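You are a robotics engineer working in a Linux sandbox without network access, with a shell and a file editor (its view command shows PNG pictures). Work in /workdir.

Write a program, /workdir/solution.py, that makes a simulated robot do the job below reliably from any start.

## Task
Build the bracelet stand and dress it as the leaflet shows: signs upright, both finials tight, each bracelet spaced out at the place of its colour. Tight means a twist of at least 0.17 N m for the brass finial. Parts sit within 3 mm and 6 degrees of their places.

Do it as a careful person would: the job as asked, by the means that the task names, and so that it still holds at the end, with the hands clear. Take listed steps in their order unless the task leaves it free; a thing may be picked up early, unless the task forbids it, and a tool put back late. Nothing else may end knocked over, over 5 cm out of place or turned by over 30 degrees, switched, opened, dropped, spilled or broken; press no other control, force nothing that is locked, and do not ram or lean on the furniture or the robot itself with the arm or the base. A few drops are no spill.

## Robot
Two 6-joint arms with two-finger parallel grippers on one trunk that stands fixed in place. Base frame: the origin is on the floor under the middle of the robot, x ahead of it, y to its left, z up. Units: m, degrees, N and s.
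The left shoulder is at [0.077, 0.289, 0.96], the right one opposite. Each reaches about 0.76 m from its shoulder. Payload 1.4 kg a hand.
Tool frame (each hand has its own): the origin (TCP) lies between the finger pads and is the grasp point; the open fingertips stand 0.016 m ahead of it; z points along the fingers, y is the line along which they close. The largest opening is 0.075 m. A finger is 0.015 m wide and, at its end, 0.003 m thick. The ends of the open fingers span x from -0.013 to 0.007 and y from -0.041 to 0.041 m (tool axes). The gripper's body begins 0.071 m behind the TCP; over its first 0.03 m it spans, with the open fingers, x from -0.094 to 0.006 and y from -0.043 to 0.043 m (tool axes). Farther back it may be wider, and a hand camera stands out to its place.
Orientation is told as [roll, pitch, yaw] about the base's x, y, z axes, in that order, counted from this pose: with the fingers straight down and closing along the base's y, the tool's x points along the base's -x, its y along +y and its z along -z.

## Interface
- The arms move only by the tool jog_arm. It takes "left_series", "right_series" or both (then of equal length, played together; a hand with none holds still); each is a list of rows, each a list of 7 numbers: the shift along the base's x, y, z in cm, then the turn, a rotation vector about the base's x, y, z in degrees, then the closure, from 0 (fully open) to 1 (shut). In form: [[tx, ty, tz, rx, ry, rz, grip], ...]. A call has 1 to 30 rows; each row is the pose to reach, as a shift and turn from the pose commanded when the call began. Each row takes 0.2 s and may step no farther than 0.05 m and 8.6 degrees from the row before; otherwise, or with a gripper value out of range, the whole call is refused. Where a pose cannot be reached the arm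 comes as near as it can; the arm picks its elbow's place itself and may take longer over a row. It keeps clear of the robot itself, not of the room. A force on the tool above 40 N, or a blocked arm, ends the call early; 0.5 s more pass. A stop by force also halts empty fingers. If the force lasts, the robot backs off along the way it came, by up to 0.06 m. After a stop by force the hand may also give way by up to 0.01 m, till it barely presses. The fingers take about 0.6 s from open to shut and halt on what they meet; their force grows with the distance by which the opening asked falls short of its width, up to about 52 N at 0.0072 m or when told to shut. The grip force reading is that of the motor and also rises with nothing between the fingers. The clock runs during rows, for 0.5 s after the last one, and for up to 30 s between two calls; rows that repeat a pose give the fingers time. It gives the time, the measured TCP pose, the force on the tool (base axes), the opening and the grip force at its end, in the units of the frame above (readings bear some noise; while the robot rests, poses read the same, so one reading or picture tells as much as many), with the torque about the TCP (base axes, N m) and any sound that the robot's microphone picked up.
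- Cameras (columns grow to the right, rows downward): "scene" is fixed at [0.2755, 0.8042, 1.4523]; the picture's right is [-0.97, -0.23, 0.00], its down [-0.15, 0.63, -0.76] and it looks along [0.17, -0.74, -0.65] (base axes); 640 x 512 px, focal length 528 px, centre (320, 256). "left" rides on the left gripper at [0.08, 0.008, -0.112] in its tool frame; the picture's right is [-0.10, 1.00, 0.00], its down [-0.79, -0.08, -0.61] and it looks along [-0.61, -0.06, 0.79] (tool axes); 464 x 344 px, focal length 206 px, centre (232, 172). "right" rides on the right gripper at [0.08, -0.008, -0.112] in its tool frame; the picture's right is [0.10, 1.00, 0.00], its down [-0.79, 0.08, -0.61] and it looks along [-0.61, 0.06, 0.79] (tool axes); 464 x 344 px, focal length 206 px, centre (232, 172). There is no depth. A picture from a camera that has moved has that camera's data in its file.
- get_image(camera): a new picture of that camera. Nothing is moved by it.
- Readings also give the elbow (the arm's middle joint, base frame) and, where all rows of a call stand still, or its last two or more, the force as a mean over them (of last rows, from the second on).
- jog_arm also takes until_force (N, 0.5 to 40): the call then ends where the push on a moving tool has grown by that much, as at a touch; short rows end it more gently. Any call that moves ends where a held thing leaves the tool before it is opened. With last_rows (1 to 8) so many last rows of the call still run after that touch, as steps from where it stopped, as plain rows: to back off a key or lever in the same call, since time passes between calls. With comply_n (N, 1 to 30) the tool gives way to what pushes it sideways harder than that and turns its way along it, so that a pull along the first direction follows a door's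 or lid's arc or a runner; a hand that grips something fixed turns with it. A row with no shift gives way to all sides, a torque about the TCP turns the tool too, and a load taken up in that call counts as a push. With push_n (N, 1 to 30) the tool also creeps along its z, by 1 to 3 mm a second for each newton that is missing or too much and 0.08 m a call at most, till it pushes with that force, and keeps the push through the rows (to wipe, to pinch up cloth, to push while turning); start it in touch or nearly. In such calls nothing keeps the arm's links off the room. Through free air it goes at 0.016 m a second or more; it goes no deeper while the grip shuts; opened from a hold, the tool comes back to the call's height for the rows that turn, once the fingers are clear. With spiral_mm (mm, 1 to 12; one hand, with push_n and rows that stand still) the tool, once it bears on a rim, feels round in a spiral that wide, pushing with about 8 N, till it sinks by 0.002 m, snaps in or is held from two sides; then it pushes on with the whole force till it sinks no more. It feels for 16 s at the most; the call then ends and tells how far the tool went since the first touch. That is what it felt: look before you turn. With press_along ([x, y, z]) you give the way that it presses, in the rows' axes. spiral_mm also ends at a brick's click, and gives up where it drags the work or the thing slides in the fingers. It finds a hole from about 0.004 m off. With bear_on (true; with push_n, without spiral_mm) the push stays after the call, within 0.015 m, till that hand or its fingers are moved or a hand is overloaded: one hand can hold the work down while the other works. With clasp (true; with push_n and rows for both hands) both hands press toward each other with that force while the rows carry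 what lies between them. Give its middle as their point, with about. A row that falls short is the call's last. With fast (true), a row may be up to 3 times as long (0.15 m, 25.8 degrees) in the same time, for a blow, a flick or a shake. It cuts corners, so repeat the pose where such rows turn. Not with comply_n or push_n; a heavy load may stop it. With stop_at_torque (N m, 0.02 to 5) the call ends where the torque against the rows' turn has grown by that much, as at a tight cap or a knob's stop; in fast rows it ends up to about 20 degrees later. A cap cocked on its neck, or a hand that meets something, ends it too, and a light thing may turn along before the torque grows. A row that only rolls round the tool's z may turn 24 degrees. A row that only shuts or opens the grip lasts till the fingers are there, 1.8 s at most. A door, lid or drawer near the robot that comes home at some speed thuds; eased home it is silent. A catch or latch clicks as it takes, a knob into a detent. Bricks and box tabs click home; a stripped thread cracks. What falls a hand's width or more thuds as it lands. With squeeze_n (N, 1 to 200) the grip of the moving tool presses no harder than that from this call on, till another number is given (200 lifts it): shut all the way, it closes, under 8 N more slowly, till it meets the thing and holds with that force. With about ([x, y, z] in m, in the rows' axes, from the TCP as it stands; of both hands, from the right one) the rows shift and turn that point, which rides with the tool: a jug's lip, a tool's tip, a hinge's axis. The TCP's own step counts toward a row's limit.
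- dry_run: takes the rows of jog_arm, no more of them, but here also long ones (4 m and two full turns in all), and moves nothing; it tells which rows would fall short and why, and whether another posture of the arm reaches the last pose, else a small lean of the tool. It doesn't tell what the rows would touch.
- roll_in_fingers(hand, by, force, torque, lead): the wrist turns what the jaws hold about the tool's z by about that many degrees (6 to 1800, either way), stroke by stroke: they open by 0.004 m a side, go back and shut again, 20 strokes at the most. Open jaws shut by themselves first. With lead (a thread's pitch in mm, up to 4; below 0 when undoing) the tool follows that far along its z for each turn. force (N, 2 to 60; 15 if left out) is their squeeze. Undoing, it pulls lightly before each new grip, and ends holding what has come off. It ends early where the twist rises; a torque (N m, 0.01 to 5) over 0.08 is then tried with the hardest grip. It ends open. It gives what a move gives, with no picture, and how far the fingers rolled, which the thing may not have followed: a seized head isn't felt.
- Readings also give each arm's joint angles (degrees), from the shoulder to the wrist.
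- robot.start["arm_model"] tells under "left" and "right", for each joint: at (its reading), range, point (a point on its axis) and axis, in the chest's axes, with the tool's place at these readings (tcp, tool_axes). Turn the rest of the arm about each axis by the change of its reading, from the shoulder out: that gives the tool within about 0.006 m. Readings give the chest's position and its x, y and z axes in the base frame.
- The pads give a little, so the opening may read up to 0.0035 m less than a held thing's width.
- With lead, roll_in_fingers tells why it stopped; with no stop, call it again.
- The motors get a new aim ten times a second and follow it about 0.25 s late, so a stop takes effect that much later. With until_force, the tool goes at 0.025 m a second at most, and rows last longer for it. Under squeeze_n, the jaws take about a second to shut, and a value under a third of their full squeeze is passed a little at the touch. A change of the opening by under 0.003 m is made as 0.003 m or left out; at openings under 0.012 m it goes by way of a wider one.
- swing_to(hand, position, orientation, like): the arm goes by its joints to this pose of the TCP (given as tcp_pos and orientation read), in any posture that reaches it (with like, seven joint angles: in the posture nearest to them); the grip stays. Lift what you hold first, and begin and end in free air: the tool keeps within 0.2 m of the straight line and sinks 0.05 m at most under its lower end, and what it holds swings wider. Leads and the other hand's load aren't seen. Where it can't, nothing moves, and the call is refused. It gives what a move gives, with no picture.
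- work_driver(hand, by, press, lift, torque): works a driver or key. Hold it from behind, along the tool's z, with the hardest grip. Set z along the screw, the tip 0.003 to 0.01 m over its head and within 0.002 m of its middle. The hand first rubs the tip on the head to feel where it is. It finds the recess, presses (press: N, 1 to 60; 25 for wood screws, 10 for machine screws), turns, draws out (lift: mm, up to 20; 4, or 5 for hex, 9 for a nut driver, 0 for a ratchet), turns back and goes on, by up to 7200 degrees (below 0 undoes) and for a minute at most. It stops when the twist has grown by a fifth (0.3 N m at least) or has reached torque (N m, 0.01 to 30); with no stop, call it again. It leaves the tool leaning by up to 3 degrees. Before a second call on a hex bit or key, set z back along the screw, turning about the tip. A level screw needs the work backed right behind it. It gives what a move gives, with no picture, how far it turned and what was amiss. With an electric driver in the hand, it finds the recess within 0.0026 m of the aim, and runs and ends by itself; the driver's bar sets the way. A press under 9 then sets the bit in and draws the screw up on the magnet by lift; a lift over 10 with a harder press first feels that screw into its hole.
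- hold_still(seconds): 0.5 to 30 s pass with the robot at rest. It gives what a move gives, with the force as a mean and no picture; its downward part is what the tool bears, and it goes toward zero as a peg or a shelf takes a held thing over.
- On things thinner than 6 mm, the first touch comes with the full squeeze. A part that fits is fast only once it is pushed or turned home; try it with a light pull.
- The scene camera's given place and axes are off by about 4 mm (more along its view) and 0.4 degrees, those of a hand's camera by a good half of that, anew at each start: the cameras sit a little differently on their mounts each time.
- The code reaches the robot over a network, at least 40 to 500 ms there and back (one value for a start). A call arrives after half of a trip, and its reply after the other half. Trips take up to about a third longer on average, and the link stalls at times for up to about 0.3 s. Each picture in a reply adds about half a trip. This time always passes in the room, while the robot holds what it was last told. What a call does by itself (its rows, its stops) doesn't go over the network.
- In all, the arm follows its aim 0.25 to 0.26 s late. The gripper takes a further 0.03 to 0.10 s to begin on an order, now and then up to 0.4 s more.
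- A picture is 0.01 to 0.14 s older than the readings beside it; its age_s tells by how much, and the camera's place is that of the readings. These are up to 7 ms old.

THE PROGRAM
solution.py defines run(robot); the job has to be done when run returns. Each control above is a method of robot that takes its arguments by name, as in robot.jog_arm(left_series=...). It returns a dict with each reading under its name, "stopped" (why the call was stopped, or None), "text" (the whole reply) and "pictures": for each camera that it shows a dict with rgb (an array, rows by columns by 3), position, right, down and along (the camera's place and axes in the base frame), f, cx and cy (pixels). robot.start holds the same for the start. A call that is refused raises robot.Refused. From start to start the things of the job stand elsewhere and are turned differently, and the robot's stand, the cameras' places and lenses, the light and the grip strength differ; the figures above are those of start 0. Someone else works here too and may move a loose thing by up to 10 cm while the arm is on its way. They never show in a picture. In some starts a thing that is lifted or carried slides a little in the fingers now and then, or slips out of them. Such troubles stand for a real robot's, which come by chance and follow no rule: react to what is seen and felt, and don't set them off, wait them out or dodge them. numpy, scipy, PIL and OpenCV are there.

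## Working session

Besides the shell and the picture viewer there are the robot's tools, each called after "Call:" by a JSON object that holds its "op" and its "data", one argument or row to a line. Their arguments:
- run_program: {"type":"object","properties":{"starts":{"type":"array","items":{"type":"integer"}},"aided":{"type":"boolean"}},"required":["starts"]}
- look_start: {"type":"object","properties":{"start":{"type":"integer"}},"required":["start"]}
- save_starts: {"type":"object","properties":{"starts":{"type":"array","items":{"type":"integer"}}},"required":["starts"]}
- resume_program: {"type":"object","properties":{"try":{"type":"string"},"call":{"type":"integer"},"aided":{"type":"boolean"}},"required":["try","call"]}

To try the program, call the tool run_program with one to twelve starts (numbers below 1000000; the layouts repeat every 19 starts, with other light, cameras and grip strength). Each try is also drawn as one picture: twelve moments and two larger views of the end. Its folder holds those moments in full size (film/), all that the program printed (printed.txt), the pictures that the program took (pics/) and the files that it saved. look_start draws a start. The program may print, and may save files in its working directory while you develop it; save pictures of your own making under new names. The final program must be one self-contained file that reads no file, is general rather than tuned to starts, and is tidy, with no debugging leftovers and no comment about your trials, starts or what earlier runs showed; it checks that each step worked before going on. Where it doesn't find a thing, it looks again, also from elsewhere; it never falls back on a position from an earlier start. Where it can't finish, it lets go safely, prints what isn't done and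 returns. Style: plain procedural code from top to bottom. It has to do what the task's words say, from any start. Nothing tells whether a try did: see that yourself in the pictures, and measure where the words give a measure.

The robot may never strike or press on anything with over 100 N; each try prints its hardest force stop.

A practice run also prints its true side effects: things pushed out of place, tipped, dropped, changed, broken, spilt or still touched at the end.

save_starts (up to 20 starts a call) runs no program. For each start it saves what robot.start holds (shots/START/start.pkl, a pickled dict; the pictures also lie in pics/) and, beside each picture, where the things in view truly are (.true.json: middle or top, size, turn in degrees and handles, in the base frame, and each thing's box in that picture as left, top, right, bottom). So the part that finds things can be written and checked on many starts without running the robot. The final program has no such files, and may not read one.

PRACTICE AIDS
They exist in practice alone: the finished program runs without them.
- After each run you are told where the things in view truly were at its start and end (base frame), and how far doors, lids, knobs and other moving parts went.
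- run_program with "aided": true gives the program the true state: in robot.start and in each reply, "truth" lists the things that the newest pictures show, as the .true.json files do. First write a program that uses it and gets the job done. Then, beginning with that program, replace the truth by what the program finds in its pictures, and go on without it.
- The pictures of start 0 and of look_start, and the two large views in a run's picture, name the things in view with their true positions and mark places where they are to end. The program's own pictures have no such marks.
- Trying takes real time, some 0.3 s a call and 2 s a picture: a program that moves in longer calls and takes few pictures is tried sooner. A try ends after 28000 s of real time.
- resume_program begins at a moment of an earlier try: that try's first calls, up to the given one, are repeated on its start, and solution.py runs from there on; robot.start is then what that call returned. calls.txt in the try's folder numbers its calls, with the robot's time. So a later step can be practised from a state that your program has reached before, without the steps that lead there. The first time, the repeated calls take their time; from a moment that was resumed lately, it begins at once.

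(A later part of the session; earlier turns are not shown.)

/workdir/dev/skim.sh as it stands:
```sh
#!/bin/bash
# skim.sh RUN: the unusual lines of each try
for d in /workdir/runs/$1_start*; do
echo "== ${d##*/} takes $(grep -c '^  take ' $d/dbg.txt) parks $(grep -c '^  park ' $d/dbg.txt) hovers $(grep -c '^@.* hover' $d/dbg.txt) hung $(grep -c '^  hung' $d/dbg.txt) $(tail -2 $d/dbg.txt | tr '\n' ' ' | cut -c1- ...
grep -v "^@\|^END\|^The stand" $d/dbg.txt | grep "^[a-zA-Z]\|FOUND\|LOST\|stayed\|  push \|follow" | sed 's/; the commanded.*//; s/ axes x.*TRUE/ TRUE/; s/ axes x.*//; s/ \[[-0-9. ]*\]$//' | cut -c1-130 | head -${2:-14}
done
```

Call:
{"op": "run_program", "data": {
  "starts": [57,58,65,68,72,73,74]
}}

```text
start 57: the program ran to its end; ended at 3283 s after 1189 calls; force stops 0; side effects: none; picture: runs/062_start57/film.png
truly, at the start (base frame, m): weighted stand base middle [0.494, -0.024, 0.754], turned -90.0 degrees; short oak post middle [0.605, 0.15, 0.809], turned -90.0 degrees; square brass collar middle [0.349, 0.079, 0.744], turned -104.0 degrees; velvet bar middle [0.489, 0.331, 0.763], turned 101.0 degrees; tall oak post middle [0.605, 0.21, 0.852], turned -90.0 degrees; square brass collar middle [0.734, 0.279, 0.744], turned -11.0 degrees; velvet bar middle [0.502, -0.278, 0.763], turned 101.0 degrees; sign plate middle [0.61, -0.295, 0.773], turned -90.0 degrees; sign plate middle [0.65, -0.295, 0.773], turned -90.0 degrees; sign plate middle [0.57, -0.295, 0.773], turned -90.0 degrees; wide laced bracelet middle [0.398, -0.386, 0.778], turned -87.0 degrees; wide laced bracelet middle [0.307, 0.161, 0.75], turned 171.0 degrees; wide laced bracelet middle [0.385, 0.274, 0.778], turned -90.0 degrees; wide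 laced bracelet middle [0.377, -0.189, 0.75], turned -69.0 degrees; wide laced bracelet middle [0.385, 0.226, 0.778], turned -90.0 degrees; wide laced bracelet middle [0.375, 0.412, 0.75], turned 70.0 degrees
truly, at the end (base frame, m): weighted stand base middle [0.411, -0.001, 0.754], turned -90.0 degrees; square brass collar middle [0.381, -0.001, 0.772], turned 180.0 degrees; velvet bar middle [0.382, -0.001, 0.84], turned 89.0 degrees; tall oak post middle [0.478, -0.001, 0.852], turned -91.0 degrees; square brass collar middle [0.477, -0.002, 0.772], turned -91.0 degrees; velvet bar middle [0.477, -0.002, 0.925], turned -91.0 degrees; sign plate middle [0.326, 0.064, 0.773], turned -91.0 degrees; sign plate middle [0.325, -0.001, 0.773], turned -91.0 degrees; sign plate middle [0.325, -0.065, 0.773], turned -90.0 degrees; wide laced bracelet middle [0.384, 0.089, 0.833], turned 89.0 degrees; wide laced bracelet middle [0.382, 0.043, 0.833], turned 89.0 degrees; wide laced bracelet middle [0.38, -0.044, 0.833], turned -91.0 degrees; wide laced bracelet middle [0.382, -0.091, 0.833], turned -91.0 degrees; wide laced bracelet middle [0.478, 0.09, 0.918], turned -93.0 degrees; wide laced bracelet middle [0.478, 0.044, 0.918], turned 89.0 degrees; wide laced bracelet middle [0.478, -0.047, 0.918], turned -90.0 degrees
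The stand is built and dressed.
END calls 1189 cpu 166

start 58: the program ran to its end; ended at 3053 s after 1109 calls; force stops 0; side effects: none; picture: runs/062_start58/film.png
truly, at the start (base frame, m): weighted stand base middle [0.469, -0.025, 0.754], turned 80.0 degrees; short oak post middle [0.505, 0.2, 0.809], turned -90.0 degrees; square brass collar middle [0.582, 0.15, 0.744], turned 129.0 degrees; velvet bar middle [0.401, 0.306, 0.763], turned -90.0 degrees; tall oak post middle [0.505, 0.26, 0.852], turned -90.0 degrees; square brass collar middle [0.563, 0.307, 0.744], turned 179.0 degrees; velvet bar middle [0.39, -0.308, 0.763], turned -90.0 degrees; sign plate middle [0.51, -0.245, 0.773], turned -90.0 degrees; sign plate middle [0.55, -0.245, 0.773], turned -90.0 degrees; sign plate middle [0.47, -0.245, 0.773], turned -90.0 degrees; wide laced bracelet middle [0.276, -0.363, 0.778], turned -103.0 degrees; wide laced bracelet middle [0.251, 0.143, 0.75], turned 166.0 degrees; wide laced bracelet middle [0.297, 0.334, 0.778], turned -87.0 degrees; wide laced bracelet middle [0.285, -0.052, 0.75], turned -156.0 degrees; wide laced bracelet middle [0.299, 0.286, 0.778], turned -87.0 degrees; wide laced bracelet middle [0.264, 0.472, 0.75], turned 96.0 degrees
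truly, at the end (base frame, m): weighted stand base middle [0.367, -0.002, 0.754], turned -88.0 degrees; tall oak post middle [0.432, 0.0, 0.852], turned -88.0 degrees; square brass collar middle [0.433, 0.0, 0.772], turned 92.0 degrees; sign plate middle [0.279, 0.059, 0.773], turned -88.0 degrees; sign plate middle [0.281, -0.006, 0.773], turned -88.0 degrees; wide laced bracelet middle [0.299, 0.286, 0.778], turned -87.0 degrees; wide laced bracelet middle [0.264, 0.472, 0.75], turned 96.0 degrees; wide laced bracelet middle [0.265, -0.41, 0.78], turned -103.0 degrees; bangle tray middle [0.282, -0.339, 0.748], turned -103.0 degrees; bangle tray middle [0.298, 0.31, 0.748], turned -87.0 degrees
Not done: white bracelet, red bracelet, blue bracelet, green bracelet
END calls 1109 cpu 221

start 65: the program ran to its end; ended at 3283 s after 1215 calls; force stops 1, the hardest at 40 N; side effects: none; picture: runs/062_start65/film.png
truly, at the start (base frame, m): weighted stand base middle [0.493, 0.034, 0.754], turned 89.0 degrees; short oak post middle [0.555, 0.25, 0.809], turned -90.0 degrees; square brass collar middle [0.521, 0.557, 0.744], turned 116.0 degrees; velvet bar middle [0.456, 0.333, 0.763], turned 90.0 degrees; tall oak post middle [0.555, 0.31, 0.852], turned -90.0 degrees; square brass collar middle [0.655, 0.244, 0.744], turned 64.0 degrees; velvet bar middle [0.458, -0.223, 0.763], turned -94.0 degrees; sign plate middle [0.56, -0.195, 0.773], turned -90.0 degrees; sign plate middle [0.6, -0.195, 0.773], turned -90.0 degrees; sign plate middle [0.52, -0.195, 0.773], turned -90.0 degrees; wide laced bracelet middle [0.31, -0.247, 0.778], turned -84.0 degrees; wide laced bracelet middle [0.357, 0.21, 0.75], turned 46.0 degrees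; wide laced bracelet middle [0.335, 0.374, 0.778], turned -90.0 degrees; wide laced bracelet middle [0.314, 0.018, 0.75], turned 37.0 degrees; wide laced bracelet middle [0.245, 0.267, 0.75], turned 171.0 degrees; wide laced bracelet middle [0.263, 0.455, 0.75], turned 171.0 degrees
truly, at the end (base frame, m): weighted stand base middle [0.373, 0.004, 0.754], turned -91.0 degrees; square brass collar middle [0.439, 0.003, 0.772], turned -1.0 degrees; velvet bar middle [0.439, 0.003, 0.925], turned -89.0 degrees; tall oak post middle [0.439, 0.003, 0.852], turned -92.0 degrees; square brass collar middle [0.343, 0.004, 0.772], turned -1.0 degrees; velvet bar middle [0.343, 0.004, 0.84], turned -92.0 degrees; sign plate middle [0.288, 0.068, 0.773], turned -90.0 degrees; sign plate middle [0.287, 0.004, 0.773], turned -91.0 degrees; sign plate middle [0.286, -0.059, 0.773], turned -90.0 degrees; wide laced bracelet middle [0.345, 0.094, 0.833], turned -92.0 degrees; wide laced bracelet middle [0.344, 0.05, 0.833], turned 88.0 degrees; wide laced bracelet middle [0.342, -0.042, 0.833], turned 88.0 degrees; wide laced bracelet middle [0.34, -0.086, 0.833], turned -92.0 degrees; wide laced bracelet middle [0.438, 0.092, 0.918], turned 90.0 degrees; wide laced bracelet middle [0.439, 0.049, 0.918], turned 91.0 degrees; wide laced bracelet middle [0.44, -0.042, 0.918], turned -89.0 degrees
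The stand is built and dressed.
END calls 1215 cpu 166

start 68: the program ran to its end; ended at 2817 s after 1111 calls; force stops 0; side effects: none; picture: runs/062_start68/film.png
truly, at the start (base frame, m): weighted stand base middle [0.418, 0.103, 0.754], turned 86.0 degrees; short oak post middle [0.555, 0.3, 0.809], turned -90.0 degrees; square brass collar middle [0.464, 0.305, 0.744], turned -80.0 degrees; velvet bar middle [0.574, 0.528, 0.763], turned 79.0 degrees; tall oak post middle [0.555, 0.36, 0.852], turned -90.0 degrees; square brass collar middle [0.691, 0.242, 0.744], turned -92.0 degrees; velvet bar middle [0.457, -0.215, 0.763], turned -91.0 degrees; sign plate middle [0.56, -0.145, 0.773], turned -90.0 degrees; sign plate middle [0.6, -0.145, 0.773], turned -90.0 degrees; sign plate middle [0.52, -0.145, 0.773], turned -90.0 degrees; wide laced bracelet middle [0.261, -0.267, 0.75], turned -180.0 degrees; wide laced bracelet middle [0.347, 0.264, 0.778], turned -75.0 degrees; wide laced bracelet middle [0.273, 0.53, 0.772], turned 178.0 degrees; wide laced bracelet middle [0.347, -0.064, 0.75], turned -157.0 degrees; wide laced bracelet middle [0.335, 0.311, 0.778], turned -75.0 degrees; wide laced bracelet middle [0.417, 0.6, 0.75], turned -12.0 degrees
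truly, at the end (base frame, m): weighted stand base middle [0.385, 0.027, 0.754], turned -90.0 degrees; square brass collar middle [0.355, 0.027, 0.772], turned -90.0 degrees; velvet bar middle [0.355, 0.028, 0.84], turned -91.0 degrees; tall oak post middle [0.451, 0.027, 0.852], turned -90.0 degrees; square brass collar middle [0.451, 0.027, 0.772], turned 179.0 degrees; velvet bar middle [0.451, 0.027, 0.925], turned -90.0 degrees; sign plate middle [0.3, 0.091, 0.773], turned -90.0 degrees; sign plate middle [0.299, 0.027, 0.773], turned -90.0 degrees; sign plate middle [0.299, -0.036, 0.773], turned -90.0 degrees; wide laced bracelet middle [0.356, 0.118, 0.833], turned -92.0 degrees; wide laced bracelet middle [0.357, 0.073, 0.833], turned -91.0 degrees; wide laced bracelet middle [0.354, -0.017, 0.833], turned 89.0 degrees; wide laced bracelet middle [0.352, -0.062, 0.833], turned -91.0 degrees; wide laced bracelet middle [0.453, 0.117, 0.918], turned -90.0 degrees; wide laced bracelet middle [0.452, 0.072, 0.918], turned 90.0 degrees; wide laced bracelet middle [0.451, -0.018, 0.918], turned -90.0 degrees
The stand is built and dressed.
END calls 1111 cpu 157

start 72: the program ran to its end; ended at 3119 s after 1052 calls; force stops 0; side effects: none; picture: runs/062_start72/film.png
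truly, at the start (base frame, m): weighted stand base middle [0.379, 0.055, 0.754], turned 83.0 degrees; short oak post middle [0.505, 0.25, 0.809], turned -90.0 degrees; square brass collar middle [0.595, 0.199, 0.744], turned 131.0 degrees; velvet bar middle [0.4, 0.379, 0.763], turned -83.0 degrees; tall oak post middle [0.505, 0.31, 0.852], turned -90.0 degrees; square brass collar middle [0.631, 0.423, 0.744], turned -110.0 degrees; velvet bar middle [0.413, -0.214, 0.763], turned -95.0 degrees; sign plate middle [0.51, -0.195, 0.773], turned -90.0 degrees; sign plate middle [0.55, -0.195, 0.773], turned -90.0 degrees; sign plate middle [0.47, -0.195, 0.773], turned -90.0 degrees; wide laced bracelet middle [0.285, -0.29, 0.778], turned -76.0 degrees; wide laced bracelet middle [0.209, 0.176, 0.75], turned -179.0 degrees; wide laced bracelet middle [0.285, 0.374, 0.778], turned -90.0 degrees; wide laced bracelet middle [0.322, -0.117, 0.75], turned 130.0 degrees; wide laced bracelet middle [0.285, 0.326, 0.778], turned -90.0 degrees; wide laced bracelet middle [0.286, 0.512, 0.75], turned 148.0 degrees
truly, at the end (base frame, m): weighted stand base middle [0.367, 0.047, 0.754], turned -88.0 degrees; square brass collar middle [0.337, 0.046, 0.772], turned 91.0 degrees; velvet bar middle [0.337, 0.046, 0.84], turned 91.0 degrees; velvet bar middle [0.433, 0.049, 0.925], turned -89.0 degrees; sign plate middle [0.279, 0.109, 0.773], turned -88.0 degrees; sign plate middle [0.281, 0.044, 0.773], turned -88.0 degrees; sign plate middle [0.283, -0.02, 0.773], turned -88.0 degrees; wide laced bracelet middle [0.333, 0.136, 0.833], turned 91.0 degrees; wide laced bracelet middle [0.336, 0.092, 0.833], turned 91.0 degrees; wide laced bracelet middle [0.43, 0.14,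 0.918], turned 91.0 degrees; wide laced bracelet middle [0.432, 0.095, 0.918], turned 93.0 degrees; bangle tray middle [0.285, 0.35, 0.748], turned -90.0 degrees; bangle tray middle [0.279, -0.267, 0.748], turned -76.0 degrees
The stand is built and dressed.
END calls 1052 cpu 139

start 73: the program ran to its end; ended at 2891 s after 942 calls; force stops 0; side effects: none; picture: runs/062_start73/film.png
truly, at the start (base frame, m): weighted stand base middle [0.444, 0.105, 0.754], turned -91.0 degrees; short oak post middle [0.555, 0.3, 0.809], turned -90.0 degrees; square brass collar middle [0.425, 0.263, 0.744], turned -108.0 degrees; velvet bar middle [0.631, 0.044, 0.763], turned 91.0 degrees; tall oak post middle [0.555, 0.36, 0.852], turned -90.0 degrees; square brass collar middle [0.676, 0.394, 0.744], turned -43.0 degrees; velvet bar middle [0.599, -0.37, 0.763], turned -86.0 degrees; sign plate middle [0.56, -0.145, 0.773], turned -90.0 degrees; sign plate middle [0.6, -0.145, 0.773], turned -90.0 degrees; sign plate middle [0.52, -0.145, 0.773], turned -90.0 degrees; wide laced bracelet middle [0.287, -0.144, 0.75], turned 91.0 degrees; wide laced bracelet middle [0.3, 0.286, 0.778], turned -99.0 degrees; wide laced bracelet middle [0.466, 0.392, 0.75], turned 112.0 degrees; wide laced bracelet middle [0.284, 0.003, 0.75], turned -81.0 degrees; wide laced bracelet middle [0.307, 0.334, 0.778], turned -99.0 degrees; wide laced bracelet middle [0.389, 0.547, 0.75], turned 70.0 degrees
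truly, at the end (base frame, m): weighted stand base middle [0.384, 0.018, 0.754], turned -90.0 degrees; short oak post middle [0.354, 0.018, 0.809], turned -90.0 degrees; velvet bar middle [0.449, 0.019, 0.925], turned 90.0 degrees; tall oak post middle [0.449, 0.019, 0.852], turned -90.0 degrees; square brass collar middle [0.45, 0.018, 0.772], turned -90.0 degrees; velvet bar middle [0.354, 0.018, 0.84], turned 93.0 degrees; sign plate middle [0.297, 0.081, 0.773], turned -90.0 degrees; sign plate middle [0.298, 0.017, 0.773], turned -90.0 degrees; sign plate middle [0.298, -0.047, 0.773], turned -89.0 degrees; wide laced bracelet middle [0.287, -0.144, 0.75], turned 91.0 degrees; wide laced bracelet middle [0.3, 0.286, 0.778], turned -99.0 degrees; wide laced bracelet middle [0.466, 0.392, 0.75], turned 112.0 degrees; wide laced bracelet middle [0.394, -0.467, 0.75], turned 180.0 degrees; wide laced bracelet middle [0.307, 0.334, 0.778], turned -99.0 degrees; wide laced bracelet middle [0.389, 0.547, 0.75], turned 70.0 degrees; wide laced bracelet middle [0.388, -0.183, 0.778], turned -82.0 degrees
Not done: finial, finial, yellow bracelet, teal bracelet, purple bracelet, orange bracelet, white bracelet, red bracelet, blue bracelet, green bracelet
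END calls 942 cpu 706

start 74: the program ran to its end; ended at 3560 s after 1371 calls; force stops 0; side effects: none; picture: runs/062_start74/film.png
truly, at the start (base frame, m): weighted stand base middle [0.477, 0.057, 0.754], turned -166.0 degrees; short oak post middle [0.605, 0.25, 0.809], turned -90.0 degrees; square brass collar middle [0.67, 0.04, 0.744], turned -85.0 degrees; velvet bar middle [0.484, 0.409, 0.763], turned 89.0 degrees; tall oak post middle [0.605, 0.31, 0.852], turned -90.0 degrees; square brass collar middle [0.552, 0.323, 0.744], turned -20.0 degrees; velvet bar middle [0.51, -0.279, 0.763], turned -84.0 degrees; sign plate middle [0.61, -0.195, 0.773], turned -90.0 degrees; sign plate middle [0.65, -0.195, 0.773], turned -90.0 degrees; sign plate middle [0.57, -0.195, 0.773], turned -90.0 degrees; wide laced bracelet middle [0.387, -0.266, 0.778], turned -81.0 degrees; wide laced bracelet middle [0.371, 0.234, 0.778], turned -100.0 degrees; wide laced bracelet middle [0.387, 0.329, 0.778], turned -100.0 degrees; wide laced bracelet middle [0.373, -0.171, 0.778], turned -81.0 degrees; wide laced bracelet middle [0.379, 0.282, 0.778], turned -100.0 degrees; wide laced bracelet middle [0.384, 0.48, 0.75], turned 22.0 degrees
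truly, at the end (base frame, m): weighted stand base middle [0.409, 0.002, 0.754], turned -90.0 degrees; short oak post middle [0.652, 0.285, 0.75], turned 81.0 degrees; square brass collar middle [0.474, 0.002, 0.772], turned -179.0 degrees; velvet bar middle [0.484, 0.409, 0.763], turned 89.0 degrees; tall oak post middle [0.475, 0.002, 0.852], turned -90.0 degrees; square brass collar middle [0.571, 0.499, 0.744], turned -90.0 degrees; velvet bar middle [0.51, -0.279, 0.763], turned -84.0 degrees; sign plate middle [0.324, 0.067, 0.773], turned -90.0 degrees; wide laced bracelet middle [0.387, -0.266, 0.778], turned -81.0 degrees; wide laced bracelet middle [0.371, 0.234, 0.778], turned -100.0 degrees; wide laced bracelet middle [0.387, 0.329, 0.778], turned -100.0 degrees; wide laced bracelet middle [0.373, -0.171, 0.778], turned -81.0 degrees; wide laced bracelet middle [0.379, 0.282, 0.778], turned -100.0 degrees; wide laced bracelet middle [0.384, 0.48, 0.75], turned 22.0 degrees; wide laced bracelet middle [0.391, -0.397, 0.75], turned 107.0 degrees; brass finial middle [0.62, -0.348, 0.751], turned -178.0 degrees
Not done: collar, bar, bar, finial, finial, yellow bracelet, teal bracelet, purple bracelet, orange bracelet, white bracelet, red bracelet, blue bracelet, green bracelet
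END calls 1371 cpu 145
```

```bash
cd /workdir; dev/skim.sh 062 16 | awk '!(prev==$0){print} {prev=$0}'
```

```text
== 062_start57 takes 32 parks 4 hovers 23 hung 29 The stand is built and dressed. END calls 1189 cpu 166 
  stayed collar 1 [1.5 6.9 0.7 0.0 0.0 0.3] 0.0112
  FOUND collar 1 upright
finial: the right arm was stopped: stopped in row 7 (right hand): the held thing left the tool
  LOST finial 2
  FOUND finial 2 upright
== 062_start58 takes 25 parks 4 hovers 17 hung 22 Not done: white bracelet, red bracelet, blue bracelet, green
  follow bracelet upright [0.181 0.507 0.776] 3
  follow bracelet upright [0.206 0.169 0.775] 3
  follow bracelet lying [0.167 0.478 0.750] 3
  follow None None [0.204 0.072 0.760] 3
  follow None None [0.204 0.212 0.760] 3
  follow None None [0.240 0.036 0.760] 3
  stayed white bracelet [-0.7 0.1 0.2 0.0 0.0 0.8] 0.1526
the white bracelet is nowhere to be seen
Not done: white bracelet, red bracelet, blue bracelet, green bracelet
== 062_start65 takes 31 parks 5 hovers 21 hung 31 The stand is built and dressed. END calls 1215 cpu 166 
base: the left arm was stopped: stopped in row 4 (left hand): the held thing left the tool
  stayed base [-0.1 0.5 -0.2 0.0 -0.0 1.3] 0.1708
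  FOUND base upright
base: the right arm was stopped: stopped in row 8 (right hand): the force on the tool passed its limit at 40 N (the readings are f
  stayed purple bracelet [-0.2 -0.2 -0.1 0.0 0.0 -0.0] 0.07037
  FOUND purple bracelet upright
base: its wall isn't between the fingers
  stayed base [1.2 -0.3 0.2 0.0 -0.0 -0.0] 0.7099
  stayed collar 1 [-0.9 -0.0 0.8 0.0 0.0 -0.0] 0.4968
== 062_start68 takes 26 parks 4 hovers 29 hung 18 The stand is built and dressed. END calls 1111 cpu 157 
finial: the left arm was stopped: stopped in row 7 (left hand): the held thing left the tool
  stayed orange bracelet [5.1 -0.3 0.0 0.0 -0.0 -2.8] 0.2013
  FOUND orange bracelet upright
== 062_start72 takes 26 parks 3 hovers 22 hung 31 The stand is built and dressed. END calls 1052 cpu 139 
cream sign: the right arm was stopped: ["row 5 (row 5: the arm would meet the robot's body; short by 0.006 m and 1.0 degrees)"]
== 062_start73 takes 13 parks 2 hovers 15 hung 0 Not done: finial, finial, yellow bracelet, teal bracelet, pu
finial: it isn't between the fingers
  stayed finial 1 [-7.8 -5.3 -0.3 0.0 -0.0 0.0] 0.301
  FOUND finial 1 lying
finial: it isn't between the fingers
  stayed finial 2 [-2.8 -4.1 0.0 -0.0 0.0 -0.0] 0.2547
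  FOUND finial 2 upturned
finial: the finial 1 is out of reach
  FOUND finial 1 leaning
finial: the finial 1 is out of reach
  FOUND finial 1 upturned
finial: the finial 1 is out of reach
  FOUND finial 1 upturned
finial: the finial 1 is out of reach
  FOUND finial 1 upturned
finial: the finial 1 is out of reach
  FOUND finial 1 lying
== 062_start74 takes 22 parks 16 hovers 102 hung 0 Not done: collar, bar, bar, finial, finial, yellow bracelet,
  push collar 1 left [0.672 0.039] [0.034 0.126 0.000]
collar: the left arm was stopped: stopped in row 11 (left hand): the held thing left the tool
  FOUND collar 1 upright
Not done: collar, bar, bar, finial, finial, yellow bracelet, teal bracelet, purple bracelet, orange bracelet, white bracelet, red 
```

```bash
cd /workdir/dev; wc -l src/*.py; ls /workdir/runs | tail -20; cat skim.sh
```

```text
     5 src/p0_head.py
   154 src/p1_arm.py
   187 src/p2_shapes.py
   464 src/p3_vision.py
   139 src/p4_calib.py
   125 src/p5_room.py
   117 src/p6_move.py
   283 src/p7_look.py
   204 src/p8_plan.py
   355 src/p9_carry.py
   200 src/pa_base.py
   143 src/pb_fit.py
    93 src/pc_screw.py
   253 src/pd_job.py
  2722 total
060_start46
060_start48
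060_start49
060_start50
060_start53
060_start54
061_start59
061_start60
061_start63
061_start64
061_start66
061_start67
061_start69
062_start57
062_start58
062_start65
062_start68
062_start72
062_start73
062_start74
#!/bin/bash
# skim.sh RUN: the unusual lines of each try
for d in /workdir/runs/$1_start*; do
echo "== ${d##*/} takes $(grep -c '^  take ' $d/dbg.txt) parks $(grep -c '^  park ' $d/dbg.txt) hovers $(grep -c '^@.* hover' $d/dbg.txt) hung $(grep -c '^  hung' $d/dbg.txt) $(tail -2 $d/dbg.txt | tr '\n' ' ' | cut -c1-60)"
grep -v "^@\|^END\|^The stand" $d/dbg.txt | grep "^[a-zA-Z]\|FOUND\|LOST\|stayed\|  push \|follow" | sed 's/; the commanded.*//; s/ axes x.*TRUE/ TRUE/; s/ axes x.*//; s/ \[[-0-9. ]*\]$//' | cut -c1-130 | head -${2:-14}
done
```

```bash
cd /workdir/dev; cat src/p0_head.py src/p1_arm.py
```

```text
import numpy as np
import cv2
from scipy.optimize import least_squares, linear_sum_assignment
from scipy.sparse.csgraph import dijkstra
from scipy.spatial.transform import Rotation
# ---------------------------------------------------------------- poses

def rot(turn):
    """Rotation matrix (or matrices) of a rotation vector in degrees."""
    return Rotation.from_rotvec(np.asarray(turn, float), degrees=True).as_matrix()


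def turn_of(R):
    return Rotation.from_matrix(R[..., :3, :3]).as_rotvec(degrees=True)


def pose(R=np.eye(3), p=(0, 0, 0)):
    R, p = np.asarray(R, float), np.asarray(p, float)
    T = np.zeros(np.broadcast_shapes(R.shape[:-2], p.shape[:-1]) + (4, 4))
    T[..., :3, :3], T[..., :3, 3], T[..., 3, 3] = R, p, 1
    return T


def shift(x=0.0, y=0.0, z=0.0):
    return pose(p=(x, y, z))


def spin(x=0.0, y=0.0, z=0.0):
    return pose(rot((x, y, z)))


def turns(axis, step):
    """Poses that go once round an axis in steps of that many degrees."""
    return pose(rot(np.arange(0, 360, step)[:, None] * np.eye(3)[axis]))


def nudge(step):
    """The pose of a shift (mm) and a turn (degrees) given as six numbers."""
    return pose(rot(step[..., 3:]), step[..., :3] / 1000)


def inv(T):
    R = np.swapaxes(T[..., :3, :3], -1, -2)
    return pose(R, -np.einsum("...ij,...j->...i", R, T[..., :3, 3]))


def put(T, points):
    """Points (n, 3) carried by a pose, or by each of many poses."""
    return np.asarray(points, float) @ np.swapaxes(T[..., :3, :3], -1, -2) + T[..., None, :3, 3]


def moved(T, step):
    return pose(T[..., :3, :3], T[..., :3, 3] + step)


def turned(T, turn, about):
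    R = rot(turn)
    return pose(R @ T[:3, :3], about + R @ (T[:3, 3] - about))


def blend(A, B, parts):
    """Poses at the given fractions of the straight way from A to B."""
    parts = np.asarray(parts, float)[:, None]
    return pose(rot(parts * turn_of(B @ inv(A))) @ A[:3, :3], A[:3, 3] + parts * (B[:3, 3] - A[:3, 3]))


def gap(A, B):
    """Distance and angle between two poses."""
    return (np.linalg.norm(A[..., :3, 3] - B[..., :3, 3], axis=-1),
            np.linalg.norm(turn_of(A @ inv(B)), axis=-1))


def yaw_of(T):
    return np.degrees(np.arctan2(T[1, 0], T[0, 0]))


def wrap(angle, period=360.0):
    return (angle + period / 2) % period - period / 2


def unit(v):
    return v / np.maximum(np.linalg.norm(v, axis=-1, keepdims=True), 1e-12)


def downward(heading=0.0, tilt=0.0, lean=0.0):
    """Tool with the fingers down, tilted toward its heading and leant about its own x."""
    return spin(z=heading) @ spin(y=180 - tilt) @ spin(x=lean)


# ---------------------------------------------------------------- kinematics

SIDE = {"left": 1.0, "right": -1.0}
OTHER = {"left": "right", "right": "left"}
JOINT_RANGE = np.array([[-148, 173], [-88, 118], [2, 175], [-88, 88], [2, 178], [-118, 118]], float)
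UPPER_ARM, FOREARM, FOREARM_BEND, WRIST = 0.264, 0.2522, 13.76, 0.074
HAND = np.array([0.044, 0.0, 0.1663])
FULL_OPEN = 0.075
CAMERA_MOUNT = {"left": pose(rot([-28.46, -31.36, 91.73]), [0.0795, 0.0079, -0.1127]),
                "right": pose(rot([-30.57, -27.70, 81.06]), [0.0795, -0.0081, -0.1118])}


def shoulder(hand):
    return np.array([0.06, 0.3 * SIDE[hand], 0.96])


def about_axis(axis, angle):
    c, s = np.cos(np.radians(angle)), np.sin(np.radians(angle))
    i, j = (axis + 1) % 3, (axis + 2) % 3
    R = np.zeros(np.shape(angle) + (3, 3))
    R[..., axis, axis], R[..., i, i], R[..., j, j], R[..., i, j], R[..., j, i] = 1, c, c, -s, s
    return R


def chain(hand, q):
    """Elbow, wrist pitch joint, wrist frame and tool pose for joint angles (..., 6)."""
    s, q = SIDE[hand], np.moveaxis(np.asarray(q, float), -1, 0)
    R = about_axis(2, -s * q[0])
    elbow = shoulder(hand) + 0.02 * R[..., 0] + UPPER_ARM * (R @ about_axis(1, q[1]))[..., 2]
    knuckle = elbow + FOREARM * (R @ about_axis(1, q[1] + q[2] - FOREARM_BEND))[..., 2]
    R = R @ about_axis(1, q[1] + q[2] + q[3])
    wrist = pose(R, knuckle + WRIST * R[..., 2])
    R = R @ about_axis(0, -s * (q[4] - 90)) @ about_axis(2, -s * q[5])
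    return elbow, knuckle, wrist, pose(R, wrist[..., :3, 3] + R @ HAND)


def forward(hand, q):
    return chain(hand, q)[3]


def inverse(hand, T):
    """Joint angles (elbow up) for tool poses; NaN where the arm is too short."""
    s = SIDE[hand]
    w = np.moveaxis(T[..., :3, 3] - T[..., :3, :3] @ HAND - shoulder(hand), -1, 0)
    heading = np.degrees(np.arctan2(w[1], w[0]))
    A = about_axis(2, -heading) @ T[..., :3, :3]
    pitch = np.arctan2(A[..., 0, 2], A[..., 2, 2]) % (2 * np.pi)
    swing = np.degrees(np.arcsin(np.clip(-A[..., 1, 2], -1, 1)))
    roll = np.degrees(np.arctan2(A[..., 1, 0], A[..., 1, 1]))
    r, z = np.hypot(w[0], w[1]) - 0.02 - WRIST * np.sin(pitch), w[2] - WRIST * np.cos(pitch)
    c = (r * r + z * z - UPPER_ARM ** 2 - FOREARM ** 2) / (2 * UPPER_ARM * FOREARM)
    bend = np.where(np.abs(c) <= 1, np.arccos(np.clip(c, -1, 1)), np.nan)
    lean = np.degrees(np.arctan2(r, z) - np.arctan2(FOREARM * np.sin(bend), UPPER_ARM + FOREARM * np.cos(bend)))
    elbow = np.degrees(bend) + FOREARM_BEND
    return np.stack([-s * heading, lean, elbow, np.degrees(pitch) - lean - elbow, 90 - s * swing, -s * roll], -1)


def jacobian(hand, q):
    """Tool shift (m) and turn (rad) for each radian of each joint."""
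    T = forward(hand, np.vstack([q, q + 0.01 * np.eye(6)]))
    return np.vstack([(T[1:, :3, 3] - T[0, :3, 3]).T, np.radians(turn_of(T[1:] @ inv(T[0]))).T]) / np.radians(0.01)


def weight_torque(hand, q):
    """Torque (N m) with which each joint holds the arm up."""
    steps = np.asarray(q)[..., None, :] + np.vstack([np.zeros(6), 0.01 * np.eye(6)])
    elbow, knuckle, wrist, tool = chain(hand, steps)
    body = put(tool, [[-0.044, 0, -0.11]])[..., 0, 2]
    height = 1.22 * elbow[..., 2] + 0.72 * knuckle[..., 2] + 0.64 * wrist[..., 2, 3] + 0.6 * body
    return 9.81 * (height[..., 1:] - height[..., :1]) / np.radians(0.01)
```

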